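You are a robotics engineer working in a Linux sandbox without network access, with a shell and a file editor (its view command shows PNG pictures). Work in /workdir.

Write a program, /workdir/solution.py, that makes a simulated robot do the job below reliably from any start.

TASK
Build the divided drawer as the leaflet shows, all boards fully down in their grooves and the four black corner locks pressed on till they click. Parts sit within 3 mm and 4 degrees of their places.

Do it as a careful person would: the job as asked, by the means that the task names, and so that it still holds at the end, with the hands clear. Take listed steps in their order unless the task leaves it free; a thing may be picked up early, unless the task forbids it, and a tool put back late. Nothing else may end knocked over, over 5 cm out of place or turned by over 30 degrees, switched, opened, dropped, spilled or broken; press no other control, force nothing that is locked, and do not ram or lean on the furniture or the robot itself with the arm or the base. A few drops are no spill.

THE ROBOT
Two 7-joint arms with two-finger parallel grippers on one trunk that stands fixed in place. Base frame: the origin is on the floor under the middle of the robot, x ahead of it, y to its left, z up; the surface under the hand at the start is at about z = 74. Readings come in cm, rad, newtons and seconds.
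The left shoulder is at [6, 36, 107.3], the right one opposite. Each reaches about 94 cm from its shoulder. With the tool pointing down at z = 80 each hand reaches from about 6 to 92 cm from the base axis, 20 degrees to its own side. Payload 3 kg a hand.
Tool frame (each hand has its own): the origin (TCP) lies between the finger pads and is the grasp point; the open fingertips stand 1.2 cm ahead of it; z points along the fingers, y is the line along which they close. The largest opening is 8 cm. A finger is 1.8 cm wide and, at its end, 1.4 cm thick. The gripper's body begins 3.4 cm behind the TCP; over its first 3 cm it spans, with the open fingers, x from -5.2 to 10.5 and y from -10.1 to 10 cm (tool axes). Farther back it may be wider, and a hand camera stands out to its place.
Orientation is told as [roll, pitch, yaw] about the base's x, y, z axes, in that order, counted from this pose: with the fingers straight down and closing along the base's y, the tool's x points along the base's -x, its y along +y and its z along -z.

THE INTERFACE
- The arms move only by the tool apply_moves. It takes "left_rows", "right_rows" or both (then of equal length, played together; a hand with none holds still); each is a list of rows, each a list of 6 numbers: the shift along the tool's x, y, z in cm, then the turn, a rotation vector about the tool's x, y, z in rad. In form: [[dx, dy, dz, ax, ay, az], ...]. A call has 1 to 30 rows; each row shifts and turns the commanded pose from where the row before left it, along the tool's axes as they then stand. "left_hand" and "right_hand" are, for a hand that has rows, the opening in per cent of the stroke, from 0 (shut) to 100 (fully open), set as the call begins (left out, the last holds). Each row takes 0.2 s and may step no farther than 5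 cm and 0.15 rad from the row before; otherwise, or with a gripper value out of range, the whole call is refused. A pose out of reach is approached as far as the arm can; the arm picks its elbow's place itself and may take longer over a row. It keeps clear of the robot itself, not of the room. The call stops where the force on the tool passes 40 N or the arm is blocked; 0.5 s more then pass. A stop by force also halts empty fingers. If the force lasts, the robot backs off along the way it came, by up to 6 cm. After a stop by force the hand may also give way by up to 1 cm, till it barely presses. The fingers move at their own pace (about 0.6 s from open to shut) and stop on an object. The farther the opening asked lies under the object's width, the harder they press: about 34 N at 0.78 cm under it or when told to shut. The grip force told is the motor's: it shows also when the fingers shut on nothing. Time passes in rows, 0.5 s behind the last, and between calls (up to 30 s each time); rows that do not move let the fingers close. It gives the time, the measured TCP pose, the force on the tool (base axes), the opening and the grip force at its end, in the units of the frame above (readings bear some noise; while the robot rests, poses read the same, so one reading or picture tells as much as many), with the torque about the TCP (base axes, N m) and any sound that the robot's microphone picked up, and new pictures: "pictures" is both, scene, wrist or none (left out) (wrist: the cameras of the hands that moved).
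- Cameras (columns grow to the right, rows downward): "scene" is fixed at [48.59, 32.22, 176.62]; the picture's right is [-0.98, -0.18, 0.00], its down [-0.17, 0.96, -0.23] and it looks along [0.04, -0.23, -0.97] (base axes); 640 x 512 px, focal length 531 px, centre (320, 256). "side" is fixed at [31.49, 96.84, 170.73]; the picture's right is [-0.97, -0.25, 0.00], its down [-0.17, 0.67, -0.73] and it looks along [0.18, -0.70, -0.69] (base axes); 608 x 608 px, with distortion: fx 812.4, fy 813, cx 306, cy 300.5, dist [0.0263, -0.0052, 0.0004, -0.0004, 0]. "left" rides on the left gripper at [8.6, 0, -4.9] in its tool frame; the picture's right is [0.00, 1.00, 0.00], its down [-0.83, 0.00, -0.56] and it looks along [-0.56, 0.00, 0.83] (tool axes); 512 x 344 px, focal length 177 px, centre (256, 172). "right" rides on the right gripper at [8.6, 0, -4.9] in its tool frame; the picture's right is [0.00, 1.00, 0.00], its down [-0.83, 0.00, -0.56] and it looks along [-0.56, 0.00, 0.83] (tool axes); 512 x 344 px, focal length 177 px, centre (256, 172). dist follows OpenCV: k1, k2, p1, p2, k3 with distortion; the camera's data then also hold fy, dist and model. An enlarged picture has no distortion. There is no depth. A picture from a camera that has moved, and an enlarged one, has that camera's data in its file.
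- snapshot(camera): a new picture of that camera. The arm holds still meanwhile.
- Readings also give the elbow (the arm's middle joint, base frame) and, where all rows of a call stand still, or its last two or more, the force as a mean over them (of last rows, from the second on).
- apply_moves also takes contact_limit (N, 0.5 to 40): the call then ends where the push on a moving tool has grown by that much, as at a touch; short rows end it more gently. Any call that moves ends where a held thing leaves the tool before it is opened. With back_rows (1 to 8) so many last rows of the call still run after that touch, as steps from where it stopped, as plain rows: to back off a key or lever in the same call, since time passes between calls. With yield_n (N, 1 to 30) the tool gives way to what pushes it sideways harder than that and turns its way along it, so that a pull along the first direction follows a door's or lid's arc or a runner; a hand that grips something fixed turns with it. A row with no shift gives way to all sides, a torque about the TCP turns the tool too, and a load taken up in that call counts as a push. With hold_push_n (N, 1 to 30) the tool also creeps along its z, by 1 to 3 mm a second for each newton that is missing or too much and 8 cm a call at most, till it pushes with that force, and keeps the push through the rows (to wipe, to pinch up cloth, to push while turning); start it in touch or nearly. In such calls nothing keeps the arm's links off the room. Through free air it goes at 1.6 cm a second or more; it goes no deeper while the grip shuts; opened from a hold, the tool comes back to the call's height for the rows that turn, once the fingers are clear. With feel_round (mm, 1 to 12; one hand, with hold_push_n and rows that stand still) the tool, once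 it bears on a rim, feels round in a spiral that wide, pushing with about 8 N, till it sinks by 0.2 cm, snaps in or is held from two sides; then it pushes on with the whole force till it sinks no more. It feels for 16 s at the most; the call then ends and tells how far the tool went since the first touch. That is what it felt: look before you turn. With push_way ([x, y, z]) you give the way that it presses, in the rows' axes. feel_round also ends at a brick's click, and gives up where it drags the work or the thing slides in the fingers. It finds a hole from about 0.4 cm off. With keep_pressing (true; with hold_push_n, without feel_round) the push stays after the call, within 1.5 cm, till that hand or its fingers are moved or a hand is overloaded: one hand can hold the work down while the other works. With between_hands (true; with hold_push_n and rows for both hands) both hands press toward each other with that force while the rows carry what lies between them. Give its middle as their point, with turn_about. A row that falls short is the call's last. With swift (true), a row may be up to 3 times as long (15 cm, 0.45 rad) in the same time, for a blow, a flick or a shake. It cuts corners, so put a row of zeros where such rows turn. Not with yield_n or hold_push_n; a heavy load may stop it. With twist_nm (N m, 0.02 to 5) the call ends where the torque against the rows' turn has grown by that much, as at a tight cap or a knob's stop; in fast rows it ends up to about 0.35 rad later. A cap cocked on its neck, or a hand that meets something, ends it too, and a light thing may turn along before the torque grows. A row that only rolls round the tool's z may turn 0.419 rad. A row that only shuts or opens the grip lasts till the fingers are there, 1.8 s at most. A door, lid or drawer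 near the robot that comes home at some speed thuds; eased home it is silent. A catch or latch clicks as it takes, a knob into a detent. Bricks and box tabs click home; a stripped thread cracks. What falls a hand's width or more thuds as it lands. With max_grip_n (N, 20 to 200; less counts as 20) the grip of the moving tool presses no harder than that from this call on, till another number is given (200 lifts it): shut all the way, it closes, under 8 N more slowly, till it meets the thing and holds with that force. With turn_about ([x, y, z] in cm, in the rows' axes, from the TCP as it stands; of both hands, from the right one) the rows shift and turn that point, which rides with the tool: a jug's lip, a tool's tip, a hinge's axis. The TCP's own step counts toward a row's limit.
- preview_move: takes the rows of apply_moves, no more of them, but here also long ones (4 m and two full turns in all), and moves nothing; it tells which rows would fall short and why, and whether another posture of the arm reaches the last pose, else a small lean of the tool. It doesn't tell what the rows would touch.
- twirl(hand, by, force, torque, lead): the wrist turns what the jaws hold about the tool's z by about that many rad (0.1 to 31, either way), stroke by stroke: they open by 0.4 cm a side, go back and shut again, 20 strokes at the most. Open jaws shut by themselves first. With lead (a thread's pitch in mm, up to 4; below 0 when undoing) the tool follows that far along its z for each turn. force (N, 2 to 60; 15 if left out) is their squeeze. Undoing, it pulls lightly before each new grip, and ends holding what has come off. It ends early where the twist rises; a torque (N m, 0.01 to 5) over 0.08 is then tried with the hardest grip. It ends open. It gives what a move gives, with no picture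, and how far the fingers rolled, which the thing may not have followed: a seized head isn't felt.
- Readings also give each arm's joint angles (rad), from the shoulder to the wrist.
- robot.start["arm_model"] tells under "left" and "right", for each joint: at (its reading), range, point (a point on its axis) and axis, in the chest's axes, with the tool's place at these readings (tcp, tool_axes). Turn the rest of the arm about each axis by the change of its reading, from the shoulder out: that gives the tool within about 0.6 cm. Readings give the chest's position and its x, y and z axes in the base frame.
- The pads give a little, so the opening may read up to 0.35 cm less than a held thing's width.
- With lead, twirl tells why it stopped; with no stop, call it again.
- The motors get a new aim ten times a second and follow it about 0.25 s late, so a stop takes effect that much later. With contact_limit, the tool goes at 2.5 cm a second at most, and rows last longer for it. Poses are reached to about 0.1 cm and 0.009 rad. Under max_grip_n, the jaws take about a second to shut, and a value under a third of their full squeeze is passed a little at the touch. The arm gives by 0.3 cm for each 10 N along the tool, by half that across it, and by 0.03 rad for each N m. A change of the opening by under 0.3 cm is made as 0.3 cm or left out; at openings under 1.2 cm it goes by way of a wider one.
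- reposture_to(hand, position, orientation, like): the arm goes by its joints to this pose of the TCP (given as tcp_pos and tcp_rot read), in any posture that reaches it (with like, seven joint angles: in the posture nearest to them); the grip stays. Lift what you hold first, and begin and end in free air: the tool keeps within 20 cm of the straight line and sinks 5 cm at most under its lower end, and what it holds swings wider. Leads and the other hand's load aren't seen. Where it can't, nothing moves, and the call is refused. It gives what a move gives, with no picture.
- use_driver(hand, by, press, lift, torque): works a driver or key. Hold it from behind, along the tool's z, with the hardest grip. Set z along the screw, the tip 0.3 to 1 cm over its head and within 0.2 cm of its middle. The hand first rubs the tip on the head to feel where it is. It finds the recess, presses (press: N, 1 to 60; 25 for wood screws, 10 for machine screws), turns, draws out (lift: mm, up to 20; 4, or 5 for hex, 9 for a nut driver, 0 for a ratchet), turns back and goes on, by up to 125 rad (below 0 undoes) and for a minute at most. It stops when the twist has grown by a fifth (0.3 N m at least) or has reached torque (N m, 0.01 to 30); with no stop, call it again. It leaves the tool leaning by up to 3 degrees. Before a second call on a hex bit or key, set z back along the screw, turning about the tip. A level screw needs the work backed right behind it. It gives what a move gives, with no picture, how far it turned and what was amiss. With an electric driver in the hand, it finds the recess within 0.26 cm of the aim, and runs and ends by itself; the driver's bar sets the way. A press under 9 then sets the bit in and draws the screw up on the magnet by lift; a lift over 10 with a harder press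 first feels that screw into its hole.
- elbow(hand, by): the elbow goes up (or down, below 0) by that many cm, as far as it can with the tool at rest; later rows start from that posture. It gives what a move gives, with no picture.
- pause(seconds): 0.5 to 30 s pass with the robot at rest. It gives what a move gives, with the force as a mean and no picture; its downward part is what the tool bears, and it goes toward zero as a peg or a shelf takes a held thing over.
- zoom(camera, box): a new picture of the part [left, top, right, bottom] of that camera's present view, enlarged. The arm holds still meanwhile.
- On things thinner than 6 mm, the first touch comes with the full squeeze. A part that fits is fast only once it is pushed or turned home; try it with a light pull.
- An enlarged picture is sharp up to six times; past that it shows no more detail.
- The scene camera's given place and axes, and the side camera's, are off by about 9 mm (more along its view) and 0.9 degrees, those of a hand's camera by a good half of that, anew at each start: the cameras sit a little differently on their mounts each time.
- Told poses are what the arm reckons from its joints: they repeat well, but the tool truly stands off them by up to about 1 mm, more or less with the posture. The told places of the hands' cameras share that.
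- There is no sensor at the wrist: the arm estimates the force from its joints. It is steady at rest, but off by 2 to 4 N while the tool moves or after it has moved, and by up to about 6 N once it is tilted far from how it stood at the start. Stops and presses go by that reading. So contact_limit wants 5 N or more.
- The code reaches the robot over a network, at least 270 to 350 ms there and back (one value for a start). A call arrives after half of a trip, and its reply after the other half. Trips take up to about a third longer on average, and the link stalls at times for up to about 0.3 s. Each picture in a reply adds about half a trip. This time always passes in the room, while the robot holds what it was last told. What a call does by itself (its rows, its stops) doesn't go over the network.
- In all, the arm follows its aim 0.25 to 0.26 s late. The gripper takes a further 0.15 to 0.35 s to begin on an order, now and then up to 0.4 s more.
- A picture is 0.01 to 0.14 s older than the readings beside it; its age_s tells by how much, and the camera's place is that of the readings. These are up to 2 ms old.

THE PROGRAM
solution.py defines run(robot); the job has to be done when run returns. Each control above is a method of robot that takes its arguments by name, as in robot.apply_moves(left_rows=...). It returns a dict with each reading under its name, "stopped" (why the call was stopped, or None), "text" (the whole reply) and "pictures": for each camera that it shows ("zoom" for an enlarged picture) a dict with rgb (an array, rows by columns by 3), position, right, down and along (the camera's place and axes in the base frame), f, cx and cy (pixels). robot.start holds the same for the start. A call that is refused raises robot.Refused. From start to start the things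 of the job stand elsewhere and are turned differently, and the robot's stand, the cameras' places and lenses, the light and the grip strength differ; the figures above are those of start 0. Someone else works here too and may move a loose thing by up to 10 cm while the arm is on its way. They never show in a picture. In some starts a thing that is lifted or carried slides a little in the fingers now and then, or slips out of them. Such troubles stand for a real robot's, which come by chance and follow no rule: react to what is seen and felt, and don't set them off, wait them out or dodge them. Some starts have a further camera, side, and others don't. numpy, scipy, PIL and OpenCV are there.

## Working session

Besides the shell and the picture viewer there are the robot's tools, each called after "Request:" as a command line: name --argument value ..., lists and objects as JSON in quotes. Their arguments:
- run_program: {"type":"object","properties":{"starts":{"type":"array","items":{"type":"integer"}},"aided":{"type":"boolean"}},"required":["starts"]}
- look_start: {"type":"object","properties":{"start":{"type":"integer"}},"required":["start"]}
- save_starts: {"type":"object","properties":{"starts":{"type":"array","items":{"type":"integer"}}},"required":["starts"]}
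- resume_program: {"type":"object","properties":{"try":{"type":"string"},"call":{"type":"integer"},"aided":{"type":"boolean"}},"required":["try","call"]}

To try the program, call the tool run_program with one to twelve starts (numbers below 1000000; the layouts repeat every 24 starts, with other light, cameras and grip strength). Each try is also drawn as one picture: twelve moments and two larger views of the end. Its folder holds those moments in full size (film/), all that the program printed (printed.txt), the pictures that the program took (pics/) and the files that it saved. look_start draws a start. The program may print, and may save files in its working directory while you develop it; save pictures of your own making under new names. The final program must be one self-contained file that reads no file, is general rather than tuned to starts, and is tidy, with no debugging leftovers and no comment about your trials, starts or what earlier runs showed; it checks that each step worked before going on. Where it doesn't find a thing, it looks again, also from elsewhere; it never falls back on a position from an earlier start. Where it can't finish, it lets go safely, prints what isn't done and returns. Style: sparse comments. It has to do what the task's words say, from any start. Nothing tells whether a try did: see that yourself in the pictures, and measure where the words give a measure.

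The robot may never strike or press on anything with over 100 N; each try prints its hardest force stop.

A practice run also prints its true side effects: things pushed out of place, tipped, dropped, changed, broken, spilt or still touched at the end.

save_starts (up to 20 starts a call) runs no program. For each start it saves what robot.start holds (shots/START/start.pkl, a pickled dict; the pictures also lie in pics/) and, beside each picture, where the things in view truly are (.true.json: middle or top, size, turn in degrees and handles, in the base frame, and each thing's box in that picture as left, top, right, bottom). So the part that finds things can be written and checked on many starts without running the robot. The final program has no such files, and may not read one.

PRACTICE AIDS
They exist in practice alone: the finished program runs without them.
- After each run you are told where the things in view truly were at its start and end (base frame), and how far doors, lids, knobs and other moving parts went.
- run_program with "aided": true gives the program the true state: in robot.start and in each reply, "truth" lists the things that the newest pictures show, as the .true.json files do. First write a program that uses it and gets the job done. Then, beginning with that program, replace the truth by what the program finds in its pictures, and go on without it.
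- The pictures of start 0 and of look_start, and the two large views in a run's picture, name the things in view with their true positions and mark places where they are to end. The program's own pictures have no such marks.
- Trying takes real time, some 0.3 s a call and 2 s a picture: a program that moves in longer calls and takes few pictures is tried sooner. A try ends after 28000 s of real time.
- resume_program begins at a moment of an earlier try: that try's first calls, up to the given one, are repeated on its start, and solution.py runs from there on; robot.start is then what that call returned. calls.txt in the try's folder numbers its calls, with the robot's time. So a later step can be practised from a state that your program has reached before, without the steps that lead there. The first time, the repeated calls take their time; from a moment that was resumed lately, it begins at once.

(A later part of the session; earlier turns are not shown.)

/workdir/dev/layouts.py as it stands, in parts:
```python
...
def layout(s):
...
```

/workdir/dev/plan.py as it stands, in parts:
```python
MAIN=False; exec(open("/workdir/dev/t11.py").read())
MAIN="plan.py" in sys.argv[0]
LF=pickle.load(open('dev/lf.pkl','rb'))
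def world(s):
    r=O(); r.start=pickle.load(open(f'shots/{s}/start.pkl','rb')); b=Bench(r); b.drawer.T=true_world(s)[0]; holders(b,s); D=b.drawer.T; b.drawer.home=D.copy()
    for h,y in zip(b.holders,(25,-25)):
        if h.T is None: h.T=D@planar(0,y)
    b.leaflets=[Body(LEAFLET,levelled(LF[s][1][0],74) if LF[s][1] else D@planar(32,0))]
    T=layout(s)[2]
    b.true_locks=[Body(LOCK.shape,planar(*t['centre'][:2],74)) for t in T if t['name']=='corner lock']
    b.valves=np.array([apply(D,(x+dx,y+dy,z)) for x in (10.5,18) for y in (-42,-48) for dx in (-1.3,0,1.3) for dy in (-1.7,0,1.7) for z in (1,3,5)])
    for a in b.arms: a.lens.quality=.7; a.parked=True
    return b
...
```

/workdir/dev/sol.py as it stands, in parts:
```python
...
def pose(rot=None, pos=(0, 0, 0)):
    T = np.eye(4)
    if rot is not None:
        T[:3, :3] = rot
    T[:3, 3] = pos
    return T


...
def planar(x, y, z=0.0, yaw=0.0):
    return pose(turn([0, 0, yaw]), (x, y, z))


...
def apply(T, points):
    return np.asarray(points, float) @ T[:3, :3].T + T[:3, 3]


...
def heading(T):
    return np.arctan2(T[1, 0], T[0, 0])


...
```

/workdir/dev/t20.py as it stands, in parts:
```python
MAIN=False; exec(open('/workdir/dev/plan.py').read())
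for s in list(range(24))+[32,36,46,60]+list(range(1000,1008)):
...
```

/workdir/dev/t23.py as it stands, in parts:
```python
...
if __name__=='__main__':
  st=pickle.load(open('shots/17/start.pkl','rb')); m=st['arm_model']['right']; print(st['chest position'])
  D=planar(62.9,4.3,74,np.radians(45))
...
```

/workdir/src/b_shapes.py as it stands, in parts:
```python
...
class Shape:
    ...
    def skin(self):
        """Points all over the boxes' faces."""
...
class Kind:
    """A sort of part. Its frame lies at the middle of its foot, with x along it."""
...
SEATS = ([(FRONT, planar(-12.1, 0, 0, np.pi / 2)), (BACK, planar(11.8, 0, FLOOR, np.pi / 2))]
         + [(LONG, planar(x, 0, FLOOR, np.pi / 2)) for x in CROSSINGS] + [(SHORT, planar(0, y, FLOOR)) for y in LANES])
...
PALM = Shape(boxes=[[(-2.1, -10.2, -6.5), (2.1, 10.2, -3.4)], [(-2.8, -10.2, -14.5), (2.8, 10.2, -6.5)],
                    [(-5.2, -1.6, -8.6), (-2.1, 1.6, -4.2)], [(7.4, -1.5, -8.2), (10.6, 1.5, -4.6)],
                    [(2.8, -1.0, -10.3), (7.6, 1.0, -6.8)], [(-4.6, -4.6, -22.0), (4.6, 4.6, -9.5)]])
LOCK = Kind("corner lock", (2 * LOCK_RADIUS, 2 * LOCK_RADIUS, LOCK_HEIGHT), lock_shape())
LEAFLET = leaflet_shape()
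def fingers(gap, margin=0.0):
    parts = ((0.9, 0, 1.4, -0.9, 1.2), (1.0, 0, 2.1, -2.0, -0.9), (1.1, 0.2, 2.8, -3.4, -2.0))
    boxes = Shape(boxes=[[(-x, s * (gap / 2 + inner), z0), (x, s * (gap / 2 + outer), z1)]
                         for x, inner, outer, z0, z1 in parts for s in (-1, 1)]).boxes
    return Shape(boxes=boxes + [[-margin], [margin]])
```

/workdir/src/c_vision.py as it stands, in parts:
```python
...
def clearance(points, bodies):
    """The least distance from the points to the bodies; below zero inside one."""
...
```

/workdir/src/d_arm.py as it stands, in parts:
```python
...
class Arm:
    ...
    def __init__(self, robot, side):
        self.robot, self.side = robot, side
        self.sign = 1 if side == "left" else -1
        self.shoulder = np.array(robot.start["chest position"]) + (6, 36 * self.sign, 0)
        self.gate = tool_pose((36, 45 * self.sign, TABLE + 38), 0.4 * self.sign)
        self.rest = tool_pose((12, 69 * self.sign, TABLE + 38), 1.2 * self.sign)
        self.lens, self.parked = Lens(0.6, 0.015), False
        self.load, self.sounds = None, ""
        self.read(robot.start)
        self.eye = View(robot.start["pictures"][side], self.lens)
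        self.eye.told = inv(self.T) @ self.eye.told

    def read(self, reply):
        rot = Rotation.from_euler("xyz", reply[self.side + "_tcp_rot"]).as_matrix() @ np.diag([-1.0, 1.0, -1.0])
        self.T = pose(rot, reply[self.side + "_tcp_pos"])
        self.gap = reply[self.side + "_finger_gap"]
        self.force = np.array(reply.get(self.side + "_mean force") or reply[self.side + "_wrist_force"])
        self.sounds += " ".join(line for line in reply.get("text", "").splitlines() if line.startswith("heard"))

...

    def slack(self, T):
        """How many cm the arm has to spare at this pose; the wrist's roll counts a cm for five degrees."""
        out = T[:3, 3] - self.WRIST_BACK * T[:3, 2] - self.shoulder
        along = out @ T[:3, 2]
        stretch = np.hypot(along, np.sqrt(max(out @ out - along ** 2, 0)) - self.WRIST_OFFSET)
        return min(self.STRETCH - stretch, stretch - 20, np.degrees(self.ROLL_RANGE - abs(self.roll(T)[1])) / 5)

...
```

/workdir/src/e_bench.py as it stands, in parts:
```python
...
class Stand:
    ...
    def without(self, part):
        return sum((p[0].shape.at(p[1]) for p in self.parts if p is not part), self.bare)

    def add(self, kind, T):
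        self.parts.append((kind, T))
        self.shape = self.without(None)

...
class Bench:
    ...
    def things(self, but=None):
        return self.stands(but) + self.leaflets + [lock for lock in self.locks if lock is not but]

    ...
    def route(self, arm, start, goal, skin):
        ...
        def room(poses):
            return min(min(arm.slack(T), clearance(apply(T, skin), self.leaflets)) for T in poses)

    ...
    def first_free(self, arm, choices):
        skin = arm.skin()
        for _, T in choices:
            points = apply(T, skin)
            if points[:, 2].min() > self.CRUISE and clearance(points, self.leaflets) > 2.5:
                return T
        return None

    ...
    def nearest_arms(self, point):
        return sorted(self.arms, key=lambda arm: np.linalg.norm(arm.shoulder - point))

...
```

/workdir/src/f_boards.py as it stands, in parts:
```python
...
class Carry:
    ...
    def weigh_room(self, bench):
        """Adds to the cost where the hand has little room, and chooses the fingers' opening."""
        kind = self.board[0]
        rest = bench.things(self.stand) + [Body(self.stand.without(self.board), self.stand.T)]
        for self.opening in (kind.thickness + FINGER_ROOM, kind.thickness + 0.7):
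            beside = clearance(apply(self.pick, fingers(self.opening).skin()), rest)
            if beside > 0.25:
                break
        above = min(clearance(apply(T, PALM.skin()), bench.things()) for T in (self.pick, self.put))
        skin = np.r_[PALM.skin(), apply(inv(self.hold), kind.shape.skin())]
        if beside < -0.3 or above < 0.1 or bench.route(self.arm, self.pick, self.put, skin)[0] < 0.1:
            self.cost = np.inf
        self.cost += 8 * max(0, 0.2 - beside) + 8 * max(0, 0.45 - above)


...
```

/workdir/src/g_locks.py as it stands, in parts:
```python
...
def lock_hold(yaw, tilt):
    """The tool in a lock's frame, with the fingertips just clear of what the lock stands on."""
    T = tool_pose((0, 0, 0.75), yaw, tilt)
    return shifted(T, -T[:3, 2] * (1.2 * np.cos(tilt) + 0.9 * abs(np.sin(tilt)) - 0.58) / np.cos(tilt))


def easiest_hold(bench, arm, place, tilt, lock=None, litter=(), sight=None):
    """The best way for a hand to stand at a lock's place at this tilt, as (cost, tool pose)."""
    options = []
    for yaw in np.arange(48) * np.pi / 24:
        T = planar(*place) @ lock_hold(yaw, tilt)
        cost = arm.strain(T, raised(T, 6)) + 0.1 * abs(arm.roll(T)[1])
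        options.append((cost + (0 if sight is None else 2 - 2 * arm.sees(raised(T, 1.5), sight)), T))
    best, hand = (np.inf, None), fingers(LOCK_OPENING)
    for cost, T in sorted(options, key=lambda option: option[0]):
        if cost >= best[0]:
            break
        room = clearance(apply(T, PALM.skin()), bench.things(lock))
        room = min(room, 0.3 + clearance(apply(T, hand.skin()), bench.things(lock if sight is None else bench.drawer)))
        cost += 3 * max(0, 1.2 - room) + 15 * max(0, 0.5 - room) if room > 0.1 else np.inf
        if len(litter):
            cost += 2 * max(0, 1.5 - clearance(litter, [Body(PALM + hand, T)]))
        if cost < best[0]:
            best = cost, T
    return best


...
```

View /workdir/runs/020_start17/film.png

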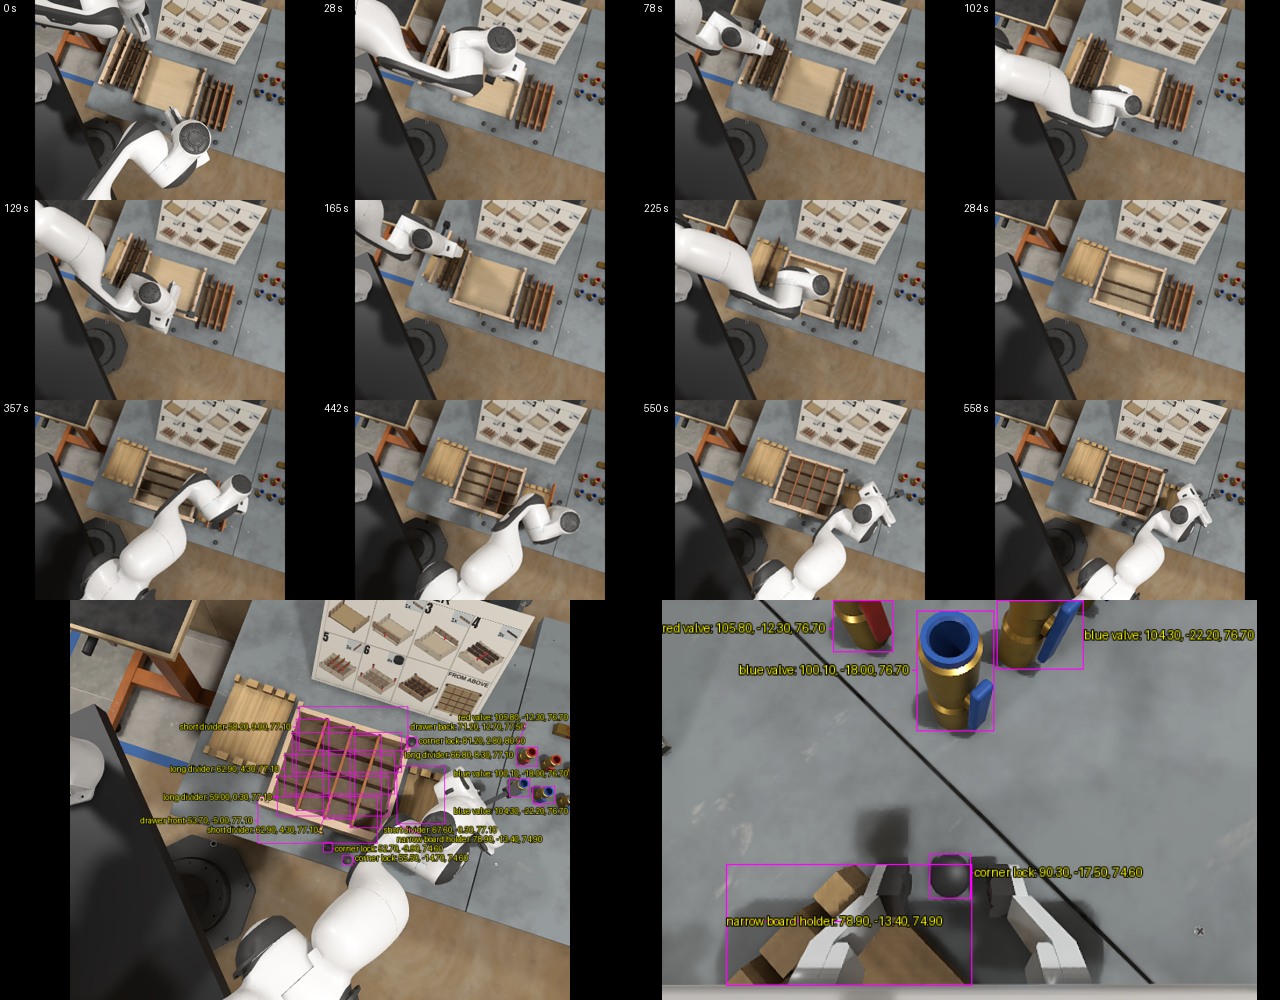

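```bash
cd /workdir; python3 - <<'EOF'
def sub(p,a,b,n=1):
    s=open(p).read(); assert s.count(a)>=1,(p,a); open(p,'w').write(s.replace(a,b) if n==0 else s.replace(a,b,n))
sub('src/b_shapes.py','''LOCK = Kind("corner lock"''','''WRIST = np.array([(5.6 * np.cos(a), y, 5.6 * np.sin(a)) for a in np.arange(24) * np.pi / 12 for y in np.arange(-6, 13.5, 1.2)])
LOCK = Kind("corner lock"''')
sub('src/d_arm.py','''    def slack(self, T):
        """How many cm the arm has to spare at this pose; the wrist's roll counts a cm for five degrees."""
        out = T[:3, 3] - self.WRIST_BACK * T[:3, 2] - self.shoulder
        along = out @ T[:3, 2]
        stretch = np.hypot(along, np.sqrt(max(out @ out - along ** 2, 0)) - self.WRIST_OFFSET)
''','''    def wrist(self, T):
        """The wrist's frame for a pose of the tool, with y along its housing."""
        out = T[:3, 3] - self.WRIST_BACK * T[:3, 2] - self.shoulder
        side = out - (out @ T[:3, 2]) * T[:3, 2]
        side /= np.linalg.norm(side) + 1e-9
        return pose(np.c_[side, self.sign * np.cross(T[:3, 2], side), T[:3, 2]], self.shoulder + out - self.WRIST_OFFSET * side)

    def room(self, T, skin, bodies):
        """How far the wrist and the points that ride with the tool stay from the bodies."""
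        return clearance(np.r_[apply(T, skin), apply(self.wrist(T), WRIST)], bodies)

    def slack(self, T):
        """How many cm the arm has to spare at this pose; the wrist's roll counts a cm for five degrees."""
        out = T[:3, 3] - self.WRIST_BACK * T[:3, 2] - self.shoulder
        along = out @ T[:3, 2]
        stretch = np.hypot(along, np.sqrt(max(out @ out - along ** 2, 0)) - self.WRIST_OFFSET)
''')
sub('src/d_arm.py','''        self.gap = reply[self.side + "_finger_gap"]
''','''        self.gap, self.joints = reply[self.side + "_finger_gap"], reply[self.side + "_joint angles"]
''')
sub('src/d_arm.py','''        self.read(robot.start)
''','''        self.read(robot.start)
        self.easy_joints = list(self.joints)
''')
sub('src/e_bench.py','min(arm.slack(T), clearance(apply(T, skin), self.leaflets))','min(arm.slack(T), arm.room(T, skin, self.leaflets))')
sub('src/e_bench.py','''            points = apply(T, skin)
            if points[:, 2].min() > self.CRUISE and clearance(points, self.leaflets) > 2.5:
''','''            if apply(T, skin)[:, 2].min() > self.CRUISE and arm.room(T, skin, self.leaflets) > 2.5:
''')
sub('src/f_boards.py','min(clearance(apply(T, PALM.skin()), bench.things()) for T in','min(self.arm.room(T, PALM.skin(), bench.things()) for T in')
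sub('src/g_locks.py','room = clearance(apply(T, PALM.skin()), bench.things(lock))','room = arm.room(T, PALM.skin(), bench.things(lock))')
EOF
cat > dev/t24.py <<'EOF'
exec(open('dev/plan.py').read().replace('MAIN="plan.py" in sys.argv[0]','MAIN=False'))
for s in (8,17,11,22,23,4):
    b=world(s)
    for h in b.holders: h.parts=[]; h.shape=h.without(None)
    for k,T in SEATS: b.drawer.add(k,T)
    b.locks=list(b.true_locks)
    lock=max(b.locks,key=lambda l:min(np.linalg.norm(a.shoulder-l.T[:3,3]) for a in b.arms)); arm=b.nearest_arms(lock.T[:3,3])[0]
    print(s,lock.T[:3,3],arm.side,round(np.linalg.norm(arm.shoulder-lock.T[:3,3]),1),'rel',apply(inv(b.drawer.T),lock.T[:3,3]),'rel holder',[apply(inv(h.T),lock.T[:3,3]).round(1) for h in b.holders],'yaw',np.degrees(heading(b.drawer.T)))
    for t in (0.35,0.5,0.6,0.7,0.8,0.9):
        o=[]
        for y in np.arange(96)*np.pi/48:
            T=planar(*lock.T[:3,3])@lock_hold(y,t); sl=arm.slack(T)
            if sl>-0.3: o.append((round(sl,1),round(np.degrees(y)),round(clearance(apply(T,PALM.skin()),b.things(lock)),1),round(clearance(apply(arm.wrist(T),WRIST),b.things(lock)),1),round(clearance(apply(T,fingers(3.8).skin()),b.things(lock)),1)))
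        o.sort(key=lambda q:-min(q[0],q[2],q[3],q[4]+.3)); print('   ',t,[tuple(map(float,q)) for q in o[:3]])
EOF
python3 dev/t24.py
```

```text
8 [ 91.2 -12.   74. ] right 94.6 rel [  8.457 -36.557   0.   ] rel holder [array([ 10.8, -61.8,   0. ]), array([ 12.3, -11.2,   0. ])] yaw 45.0
    0.35 []
    0.5 []
    0.6 [(0.3, 195.0, 0.8, 2.0, 1.9), (0.3, 199.0, 0.9, 2.8, 1.8), (0.2, 188.0, 0.3, 0.7, 2.2)]
    0.7 [(0.9, 202.0, 0.8, 2.2, 1.4), (0.8, 206.0, 1.0, 3.4, 1.2), (0.9, 199.0, 0.7, 1.0, 1.4)]
    0.8 [(1.1, 214.0, 0.6, 1.5, 0.6), (0.5, 218.0, 0.6, 1.8, 0.4), (1.2, 210.0, 0.4, 1.4, 0.7)]
    0.9 [(0.4, 218.0, 0.2, 0.3, 0.1), (1.3, 214.0, 0.2, -0.1, 0.3), (1.4, 210.0, 0.1, -0.2, 0.4)]
17 [ 90.3 -17.5  74. ] right 92.5 rel [  3.932 -34.86    0.   ] rel holder [array([  0.2, -59.6,   0. ]), array([  5., -11.,   0.])] yaw 45.0
    0.35 []
    0.5 [(1.3, 180.0, 1.7, 2.2, 0.6), (1.1, 172.0, 1.7, 1.5, 0.5), (1.2, 176.0, 1.7, 1.8, 0.5)]
    0.6 [(2.4, 188.0, 1.4, 1.0, 0.4), (2.4, 191.0, 1.4, 1.8, 0.4), (2.4, 195.0, 1.7, 2.5, 0.3)]
    0.7 [(3.0, 195.0, 1.0, 0.7, 0.3), (3.0, 199.0, 1.0, 1.7, 0.3), (2.9, 202.0, 1.0, 2.7, 0.2)]
    0.8 [(0.6, 214.0, 0.6, 3.0, 0.2), (3.3, 202.0, 0.3, 1.2, 0.2), (2.4, 206.0, 0.3, 2.2, 0.2)]
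    0.9 [(0.5, 214.0, 0.3, 3.2, 0.1), (0.1, 244.0, 1.6, 4.6, 0.6), (1.4, 210.0, -0.0, 2.3, 0.1)]
11 [84.8 -9.8 74. ] right 89.5 rel [  0.467 -35.497   0.   ] rel holder [array([  0.2, -59.9,   0. ]), array([  0.5, -10.5,   0. ])] yaw 45.0
    0.35 [(1.4, 158.0, 2.2, 4.2, 0.9), (1.1, 154.0, 2.2, 4.2, 1.1), (1.6, 161.0, 2.2, 4.3, 0.8)]
    0.5 [(1.2, 142.0, 1.7, 1.2, 1.5), (1.6, 146.0, 1.7, 1.1, 1.4), (2.1, 150.0, 1.7, 1.0, 1.2)]
    0.6 [(1.0, 259.0, 1.4, 5.0, 0.4), (0.7, 255.0, 1.4, 5.0, 0.3), (0.4, 262.0, 1.4, 5.0, 0.4)]
    0.7 [(1.3, 259.0, 1.0, 5.0, 0.4), (0.9, 255.0, 1.0, 5.0, 0.3), (0.6, 262.0, 1.0, 5.0, 0.5)]
    0.8 [(1.1, 255.0, 0.6, 5.0, 0.3), (1.6, 259.0, 0.6, 5.0, 0.5), (0.8, 262.0, 0.6, 5.0, 0.6)]
    0.9 [(0.5, 251.0, 0.2, 4.5, 0.3), (1.3, 255.0, 0.2, 4.8, 0.4), (1.7, 259.0, 0.2, 5.0, 0.5)]
22 [ 92.1 -39.5  74. ] right 92.4 rel [ 19.65 -33.1    0.  ] rel holder [array([ 20.7, -57.4,   0. ]), array([17.7, -7. ,  0. ])] yaw 0.0
    0.35 [(-0.2, 176.0, 2.5, 5.0, 5.0), (-0.2, 180.0, 2.4, 5.0, 5.0), (-0.3, 172.0, 2.5, 5.0, 5.0)]
    0.5 [(1.6, 172.0, 1.6, 5.0, 5.0), (1.5, 169.0, 1.5, 5.0, 5.0), (1.6, 176.0, 1.5, 5.0, 5.0)]
    0.6 [(1.4, 146.0, 1.2, 3.3, 4.2), (1.8, 195.0, 1.2, 5.0, 3.9), (1.1, 142.0, 1.3, 2.9, 3.9)]
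    0.7 [(1.0, 135.0, 1.1, 1.2, 3.0), (1.7, 195.0, 1.0, 5.0, 3.5), (1.4, 139.0, 0.9, 1.6, 3.2)]
    0.8 [(1.6, 195.0, 0.6, 3.8, 3.1), (0.7, 199.0, 0.6, 3.9, 2.9), (2.5, 191.0, 0.4, 3.7, 3.3)]
    0.9 [(2.4, 191.0, 0.4, 1.7, 2.9), (1.5, 195.0, 0.2, 2.2, 2.7), (0.6, 199.0, 0.2, 2.7, 2.5)]
23 [ 86.2 -17.1  74. ] right 88.9 rel [ 18.75 -15.7    0.  ] rel holder [array([ 15.1, -41. ,   0. ]), array([19.7,  9.6,  0. ])] yaw 0.0
    0.35 [(3.4, 188.0, 0.4, 5.0, 2.3), (3.5, 191.0, 0.2, 5.0, 2.1), (3.4, 184.0, 0.0, 5.0, 2.5)]
    0.5 [(-0.1, 262.0, 0.2, 5.0, 1.2), (5.2, 184.0, -0.2, 3.2, 1.9), (5.2, 188.0, -0.2, 3.4, 1.7)]
    0.6 [(0.8, 259.0, 0.1, 5.0, 1.3), (0.1, 262.0, 0.8, 5.0, 1.6), (6.0, 180.0, -0.3, 0.7, 1.7)]
    0.7 [(1.0, 259.0, 0.6, 5.0, 1.6), (0.3, 262.0, 1.0, 5.0, 1.8), (1.7, 255.0, -0.0, 5.0, 1.3)]
    0.8 [(1.1, 259.0, 0.6, 5.0, 1.7), (1.9, 255.0, 0.5, 5.0, 1.5), (0.3, 262.0, 0.6, 5.0, 2.0)]
    0.9 [(1.7, 251.0, 0.3, 4.4, 1.5), (2.0, 255.0, 0.2, 4.6, 1.7), (1.1, 259.0, 0.2, 4.8, 2.0)]
4 [ 64.2 -65.7  74. ] right 73.3 rel [ 16.75 -24.3    0.  ] rel holder [array([ 15.1, -49.3,   0. ]), array([17.3,  1.9,  0. ])] yaw 0.0
    0.35 [(6.9, 345.0, 4.8, 5.0, 5.0), (7.0, 349.0, 4.5, 5.0, 5.0), (6.8, 341.0, 4.4, 5.0, 5.0)]
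    0.5 [(4.1, 356.0, 4.1, 5.0, 5.0), (3.8, 352.0, 4.5, 5.0, 5.0), (3.7, 315.0, 3.9, 5.0, 5.0)]
    0.6 [(3.0, 7.0, 2.6, 3.6, 5.0), (2.5, 4.0, 3.3, 3.7, 5.0), (2.4, 304.0, 2.8, 5.0, 4.8)]
    0.7 [(2.0, 15.0, 1.6, 1.5, 5.0), (1.4, 11.0, 2.2, 1.6, 5.0), (1.8, 292.0, 1.3, 5.0, 4.6)]
    0.8 [(4.2, 221.0, 0.6, 5.0, 2.1), (5.0, 225.0, 0.6, 5.0, 2.1), (5.8, 229.0, 0.6, 5.0, 2.1)]
    0.9 [(5.3, 225.0, 0.2, 5.0, 1.8), (6.0, 229.0, 0.2, 5.0, 1.8), (6.8, 232.0, 0.2, 5.0, 1.8)]
```

```bash
cd /workdir; cat > dev/t24.py <<'EOF'
exec(open('dev/plan.py').read().replace('MAIN="plan.py" in sys.argv[0]','MAIN=False'))
for s in (8,):
  for pull in (0,-4,4):
    b=world(s); b.drawer.T=b.drawer.T@planar(-pull,0)
    for h in b.holders: h.parts=[]; h.shape=h.without(None)
    for k,T in SEATS: b.drawer.add(k,T)
    b.locks=list(b.true_locks)
    lock=min(b.locks,key=lambda l:np.linalg.norm(l.T[:2,3]-(88.7,-4.8))); arm=b.arms[1]
    print(s,pull,lock.T[:3,3],arm.side,round(np.linalg.norm(arm.shoulder-lock.T[:3,3]),1),'rel',apply(inv(b.drawer.T),lock.T[:3,3]),'rel holder',[apply(inv(h.T),lock.T[:3,3]).round(1) for h in b.holders],'yaw',np.degrees(heading(b.drawer.T)),b.drawer.T[:3,3])
    for t in (0.5,0.55,0.6,0.65,0.7,0.75,0.8,0.9):
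        o=[]
        for y in np.arange(96)*np.pi/48:
            T=planar(*lock.T[:3,3])@lock_hold(y,t); sl=arm.slack(T)
            if sl>-0.3: o.append((round(sl,1),round(np.degrees(y)),round(clearance(apply(T,PALM.skin()),b.things(lock)),1),round(clearance(apply(arm.wrist(T),WRIST),b.things(lock)),1),round(clearance(apply(T,fingers(3.8).skin()),b.things(lock)),1)))
        o.sort(key=lambda q:-min(q[0],q[2],q[3],q[4]+.3)); print('   ',t,[tuple(map(float,q)) for q in o[:4]])
for s in (8,32): print(pickle.load(open(f'shots/{s}/start.pkl','rb'))['chest position'],[t['centre'] for t in layout(s)[2] if 'lock' in t['name']])
EOF
python3 dev/t24.py
```

```text
8 0 [88.8 -4.8 74. ] right 94.5 rel [ 11.852 -29.769   0.   ] rel holder [array([ 14., -55.,   0.]), array([15.7, -4.4,  0. ])] yaw 45.0 [59.37  7.87 74.  ]
    0.5 []
    0.55 [(-0.1, 199.0, 0.6, 2.7, 2.1), (-0.1, 202.0, 0.6, 3.1, 2.3), (-0.2, 191.0, 0.6, 1.9, 1.8), (-0.2, 195.0, 0.6, 2.2, 2.0)]
    0.6 [(0.3, 195.0, 0.3, 1.2, 1.8), (0.3, 199.0, 0.3, 1.7, 2.0), (0.3, 202.0, 0.3, 2.3, 2.2), (0.3, 206.0, 0.3, 2.8, 2.4)]
    0.65 [(0.6, 195.0, -0.0, 0.3, 1.7), (0.7, 199.0, -0.0, 0.8, 1.8), (0.7, 202.0, -0.0, 1.3, 2.0), (0.6, 206.0, -0.0, 1.9, 2.2)]
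    0.7 [(0.1, 172.0, 0.3, -0.3, 1.0), (0.4, 176.0, 0.2, -0.3, 1.1), (0.8, 188.0, -0.3, -0.3, 1.3), (0.5, 180.0, -0.1, -0.4, 1.1)]
    0.75 [(-0.2, 165.0, 0.7, -0.3, 0.9), (0.1, 169.0, 0.5, -0.4, 0.9), (1.1, 195.0, -0.4, -0.3, 1.4), (1.2, 199.0, -0.4, -0.5, 1.5)]
    0.8 [(0.7, 172.0, 0.1, -0.4, 0.8), (0.4, 169.0, 0.3, -0.5, 0.7), (0.9, 176.0, -0.2, -0.5, 0.8), (1.0, 180.0, -0.5, -0.5, 0.8)]
    0.9 [(0.1, 161.0, 0.2, -0.4, 0.6), (1.4, 214.0, -0.4, -0.1, 1.5), (1.4, 218.0, -0.4, 0.3, 1.7), (0.7, 221.0, -0.4, 0.5, 1.5)]
8 -4 [88.8 -4.8 74. ] right 94.5 rel [  7.852 -29.769   0.   ] rel holder [array([ 14., -55.,   0.]), array([15.7, -4.4,  0. ])] yaw 45.0 [62.198 10.698 74.   ]
    0.5 []
    0.55 [(-0.1, 199.0, 0.6, 2.7, 2.1), (-0.1, 202.0, 0.6, 3.1, 2.3), (-0.2, 191.0, 0.6, 1.9, 1.8), (-0.2, 195.0, 0.6, 2.2, 2.0)]
    0.6 [(0.3, 195.0, 0.3, 1.2, 1.8), (0.3, 199.0, 0.3, 1.7, 2.0), (0.3, 202.0, 0.3, 2.3, 2.2), (0.3, 206.0, 0.3, 2.8, 2.4)]
    0.65 [(0.6, 195.0, -0.0, 0.3, 1.7), (0.7, 199.0, -0.0, 0.8, 1.8), (0.7, 202.0, -0.0, 1.3, 2.0), (0.6, 206.0, -0.0, 1.9, 2.2)]
    0.7 [(0.9, 191.0, -0.4, -0.4, 1.4), (0.9, 195.0, -0.3, -0.4, 1.5), (0.9, 199.0, -0.4, -0.2, 1.7), (0.9, 202.0, -0.4, 0.4, 1.8)]
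    0.75 [(1.1, 195.0, -0.4, -0.5, 1.4), (1.2, 202.0, -0.5, -0.4, 1.6), (-0.2, 165.0, 0.7, -0.6, 0.9), (1.2, 199.0, -0.4, -0.6, 1.5)]
    0.8 [(1.3, 206.0, -0.5, -0.5, 1.6), (1.3, 210.0, -0.5, 0.2, 1.8), (1.2, 214.0, -0.5, 0.9, 2.0), (1.2, 218.0, -0.5, 1.8, 1.8)]
    0.9 [(1.2, 176.0, -0.2, -0.3, 0.6), (1.4, 214.0, -0.4, -0.2, 1.5), (1.4, 218.0, -0.4, 0.3, 1.7), (0.7, 221.0, -0.4, 0.5, 1.5)]
8 4 [88.8 -4.8 74. ] right 94.5 rel [ 15.852 -29.769   0.   ] rel holder [array([ 14., -55.,   0.]), array([15.7, -4.4,  0. ])] yaw 45.0 [56.541  5.041 74.   ]
    0.5 []
    0.55 [(-0.1, 199.0, 0.6, 2.7, 2.1), (-0.1, 202.0, 0.6, 3.1, 2.3), (-0.2, 191.0, 0.6, 1.9, 1.8), (-0.2, 195.0, 0.6, 2.2, 2.0)]
    0.6 [(0.3, 195.0, 0.3, 1.2, 1.8), (0.3, 199.0, 0.3, 1.7, 2.0), (0.3, 202.0, 0.3, 2.3, 2.2), (0.3, 206.0, 0.3, 2.8, 2.4)]
    0.65 [(0.6, 195.0, -0.0, 0.3, 1.7), (0.7, 199.0, -0.0, 0.8, 1.8), (0.7, 202.0, -0.0, 1.3, 2.0), (0.6, 206.0, -0.0, 1.9, 2.2)]
    0.7 [(-0.1, 169.0, 0.6, -0.4, 1.0), (0.9, 191.0, -0.4, -0.4, 1.4), (0.9, 195.0, -0.3, -0.4, 1.5), (0.9, 199.0, -0.4, -0.2, 1.7)]
    0.75 [(0.1, 169.0, 0.5, -0.4, 0.9), (1.1, 195.0, -0.4, -0.5, 1.4), (1.2, 202.0, -0.5, -0.4, 1.6), (-0.2, 165.0, 0.7, -0.6, 0.9)]
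    0.8 [(0.4, 169.0, 0.3, -0.5, 0.7), (0.9, 176.0, -0.2, -0.5, 0.8), (1.1, 184.0, -0.5, -0.5, 0.9), (1.2, 188.0, -0.5, -0.5, 1.0)]
    0.9 [(1.4, 214.0, -0.4, -0.1, 1.5), (1.4, 218.0, -0.4, 0.3, 1.7), (0.7, 221.0, -0.4, 0.5, 1.5), (-0.2, 225.0, -0.4, 1.0, 1.3)]
[0.01, 0.01, 107.3] [[65.4, -25.8, 74.6], [88.8, -4.8, 74.6], [56.4, -14.9, 74.6], [91.2, -12.0, 74.6]]
[0.0, 0.0, 107.31] [[65.4, -25.8, 74.6], [88.8, -4.8, 74.6], [56.4, -14.9, 74.6], [91.2, -12.0, 74.6]]
```

View /workdir/runs/018_start8/film.png

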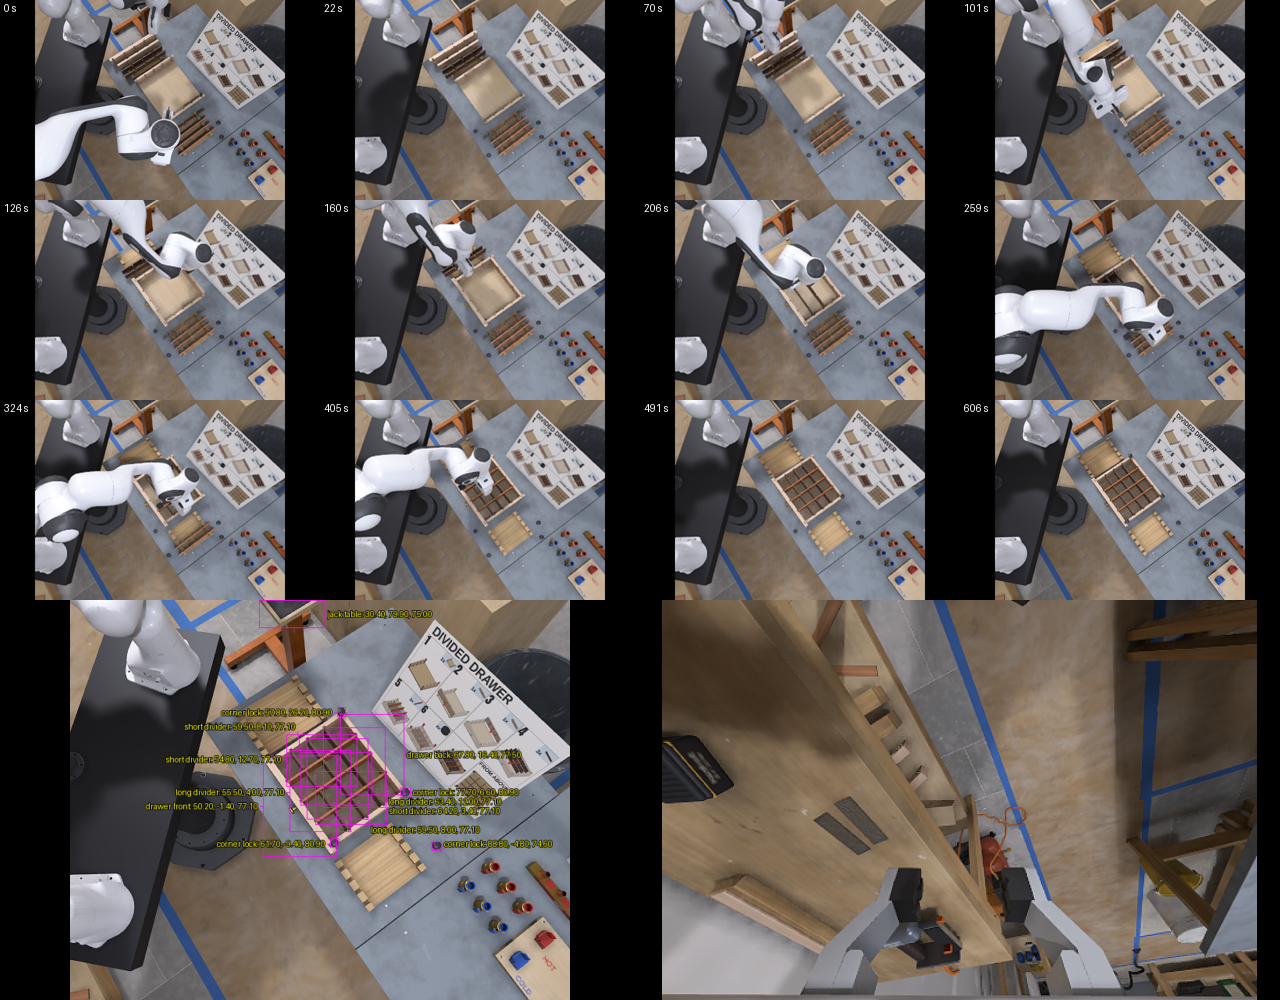

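```bash
cd /workdir; grep -v " pic " runs/018_start4/trace.txt | cut -c1-200 | head -50; cat runs/018_start4/printed.txt
```

```text
[5 4] find drawer (52.11,-38.84,74.00,-179.24)
[5 5] leaflets ['(82.85,-33.34,74.00,8.60)']
[14 9] ready right 4 0.54 [ 0.145 -0.485 -0.534  0.004  0.003  0.005] (47.49,-41.42,73.97,-0.09)
[14 13] find holder (48.26,-16.71,74.00,1.09)
[14 17] find holder (46.72,-66.50,74.00,-3.57)
[14 28] leaflets ['(80.72,-34.70,73.92,7.73)', '(80.71,-34.70,73.93,7.71)', '(80.71,-34.70,73.94,7.71)', '(80.71,-34.70,73.94,7.71)']
[14 28] PLAN front right holder slot [0.   5.85] hold [-4.9  0.   5.6] tilt -0.2 camx -1 slack 13.8 4.9 cost 1.8
[16 28] track holder True [-0.042 -0.031 -0.029  0.    -0.    -0.001] 0.92
[17 28] align 0.64 -9/-6,-6 slack 13.2
[18 28] guarded -3.0 went [-0.01  0.01 -2.95] z 80.15 F [ 1.18 -0.35  2.28] gap 3.11 
[19 28] grip [-3.582  0.     6.524] gap 1.79
[23 29] gauge 0.088 [ 0.008  0.006  0.071  0.001 -0.001 -0.   ] 0.53 gap 1.79
[23 30] track drawer True [-0.117 -0.007  0.028  0.004 -0.005 -0.009] 1.04
[25 30] align 0.92 -7/-19,-55 -1/0,-8 -4/6,-2 slack 3.5
[26 30] guarded -2.32 went [ 0.08  0.19 -2.26] z 84.78 F [3.35 2.24 4.68] gap 1.79 STOP
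[28 30] gauge 0.595 [-0.169  0.08  -0.09   0.003  0.036  0.001] 0.55 gap 1.79
[32 31] gauge 0.074 [ 0.033 -0.054 -0.003  0.003  0.002 -0.   ] 0.57 gap 1.79
[32 31] track drawer True [ 0.142  0.407 -0.146 -0.003 -0.001 -0.007] 0.86
[33 31] align 0.47 -53/15,-15 2/-2,-4 slack 3.7
[34 31] guarded -2.34 went [-0.02  0.01 -0.95] z 85.88 F [ 0.9 -0.8 -2.1] gap 1.79 STOP
[36 32] gauge 0.075 [ 0.023  0.058  0.01   0.003 -0.003 -0.001] 0.61 gap 1.79
[40 33] gauge 0.076 [ 0.024  0.006 -0.039  0.003 -0.003  0.   ] 0.44 gap 1.79
[40 33] track drawer True [ 0.029  0.277 -0.041 -0.002 -0.002 -0.017] 0.77
[42 33] align 0.76 -55/32,-37 6/-3,2 0/-6,-2 slack 3.1
[43 33] guarded -2.24 went [-0.07 -0.03 -0.64] z 86.1 F [0.6 1.1 0.9] gap 1.79 STOP
[45 34] gauge 0.267 [ 0.056  0.     0.073  0.002 -0.014  0.001] 0.57 gap 1.79
[49 35] gauge 0.121 [ 0.024  0.003  0.057  0.002 -0.005 -0.001] 0.59 gap 1.79
[49 35] track drawer True [ 0.091 -0.275  0.052 -0.002 -0.001  0.012] 0.86
[54 35] align 1.17 37/-24,16 5/-8,4 8/12,-5 -6/-7,4 -5/-6,4 5/8,-6 slack 3.3
[55 35] guarded -2.26 went [-0.11 -0.08 -0.91] z 85.87 F [ 1.9 -0.7 -0.5] gap 1.79 STOP
[57 36] gauge 0.064 [ 0.012 -0.001  0.025  0.    -0.002 -0.002] 0.57 gap 1.79
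[61 37] gauge 0.027 [ 0.018  0.003  0.008  0.001 -0.001  0.001] 0.61 gap 1.79
[63 38] track drawer False [ 0.037 -0.432  0.009  0.     0.001  0.011] 0.5
[66 38] gauge 0.037 [ 0.     0.014  0.012  0.     0.    -0.001] 0.58 gap 1.79
[66 38] track drawer True [-0.038 -0.016  0.124  0.003  0.003  0.001] 1.1
[68 38] align 0.88 -3/-18,-20 8/-2,11 2/-7,6 slack 3.6
[69 38] guarded -2.26 went [ 0.01 -0.04 -1.03] z 85.85 F [ 2.3  0.2 -1. ] gap 1.79 STOP
[71 39] gauge 0.053 [-0.013 -0.025 -0.002  0.     0.001  0.002] 0.6 gap 1.79
[75 40] gauge 0.07 [ 0.006  0.026 -0.051  0.001 -0.    -0.001] 0.61 gap 1.79
[75 40] track drawer True [-0.183 -0.017 -0.008  0.002 -0.002 -0.01 ] 0.99
[76 40] align 0.75 -9/-14,-48 1/6,-5 slack 3.4
[77 40] guarded -2.26 went [-0.01 -0.06 -2.21] z 84.71 F [3.49 1.86 1.04] gap 1.79 
[79 41] gauge 0.058 [ 0.035  0.007  0.023  0.001 -0.001  0.002] 0.63 gap 1.79
[80 41] guarded -5.75 went [ 0.    0.06 -0.44] z 84.27 F [ 3.2  0.7 -0.2] gap 1.79 STOP
[84 42] gauge 0.223 [-0.121 -0.01   0.032  0.     0.012  0.   ] 0.59 gap 1.79
[84 42] track drawer True [ 0.149 -0.002 -0.014 -0.     0.002  0.001] 1.07
[85 42] align 0.79 -7/7,3 -2/6,6 slack 3.6
[86 42] guarded -2.38 went [ 0.03 -0.02 -1.08] z 85.84 F [ 3.3 -0.5 -1.5] gap 1.79 STOP
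[88 42] gauge 0.07 [ 0.015  0.001 -0.067  0.001 -0.     0.001] 0.63 gap 1.79
[92 43] gauge 0.055 [ 0.024  0.031  0.01   0.001 -0.002 -0.001] 0.62 gap 1.79
Not done: the front doesn't go into its grooves. Parts not fitted: {'front': 1, 'back': 1, 'long divider': 3, 'short divider': 3, 'corner lock': 4}
```

```bash
cd /workdir; grep -v " pic " runs/018_start22/trace.txt | cut -c1-200 | tail -16; cat runs/018_start22/printed.txt; grep -h "PLAN" runs/018_start22/trace.txt | cut -c1-150
```

```text
[104 38] grip [-5.232 -0.     3.314] gap 0.59
[108 39] gauge 1.973 [-0.678 -0.093 -1.04  -0.001  0.061 -0.003] 0.59 gap 0.59
[108 39] track drawer True [-0.042 -0.086  0.03  -0.001  0.001  0.004] 1.12
[111 41] gauge 0.522 [ 0.212 -0.064 -0.211 -0.001  0.02  -0.   ] 0.61 gap 0.59
[111 41] track drawer True [-0.025  0.022  0.008 -0.001 -0.    -0.   ] 1.12
[113 41] align 0.95 -2/-9,2 4/7,-9 6/-7,2 slack 7.5
[114 41] guarded -2.81 went [ 0.    0.01 -2.78] z 84.11 F [ 0.9  -1.83  0.67] gap 0.59 
[116 42] gauge 0.89 [-0.216  0.032 -0.18  -0.     0.052 -0.005] 0.72 gap 0.59
[120 43] gauge 0.059 [-0.048  0.005 -0.03   0.     0.     0.   ] 0.75 gap 0.59
[120 43] track drawer True [ 0.039  0.016 -0.014  0.002 -0.    -0.001] 1.11
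[124 43] align 0.63 -27/-2,6 -8/-1,6 0/12,-5 2/-11,-3 -2/-3,5 slack 8.1
[125 43] guarded -2.79 went [-0.03 -0.09 -2.81] z 84.02 F [ 1.82 -0.9   2.58] gap 0.59 
[127 44] gauge 0.036 [ 0.007 -0.011  0.017 -0.001 -0.001 -0.001] 0.74 gap 0.59
[128 44] guarded -4.78 went [ 0.05 -0.06 -3.37] z 80.65 F [ 0.1 -1.6  3. ] gap 0.59 STOP
[132 44] INSPECT long divider [ 0.4    0.003  2.784 -0.    -0.217 -0.001]
[133 47] END
Not done: no hand can bring the long divider to its place. Parts not fitted: {'long divider': 1, 'short divider': 3, 'corner lock': 4}
[14 27] PLAN front left holder slot [0.   5.85] hold [ 4.9 -0.   5.6] tilt 0.33 camx 1 slack 7.8 10.2 cost 2.0
[46 33] PLAN front left drawer slot [-12.1   0. ] hold [ 4.9 -0.   5.6] tilt 0.33 camx 1 slack 10.1 13.2 cost 0.0
[55 33] PLAN back right holder slot [0.   1.15] hold [-3.3  0.   4.8] tilt 0.45 camx 1 slack 2.6 3.2 cost 4.9
[78 36] PLAN long divider right holder slot [0.   5.25] hold [-4.7  0.   4. ] tilt 0.33 camx -1 slack 7.7 14.7 cost 0.3
[96 38] PLAN long divider left holder slot [ 0.   -5.95] hold [-4.7  0.   4. ] tilt 0.15 camx -1 slack 12.2 5.6 cost 1.2
```

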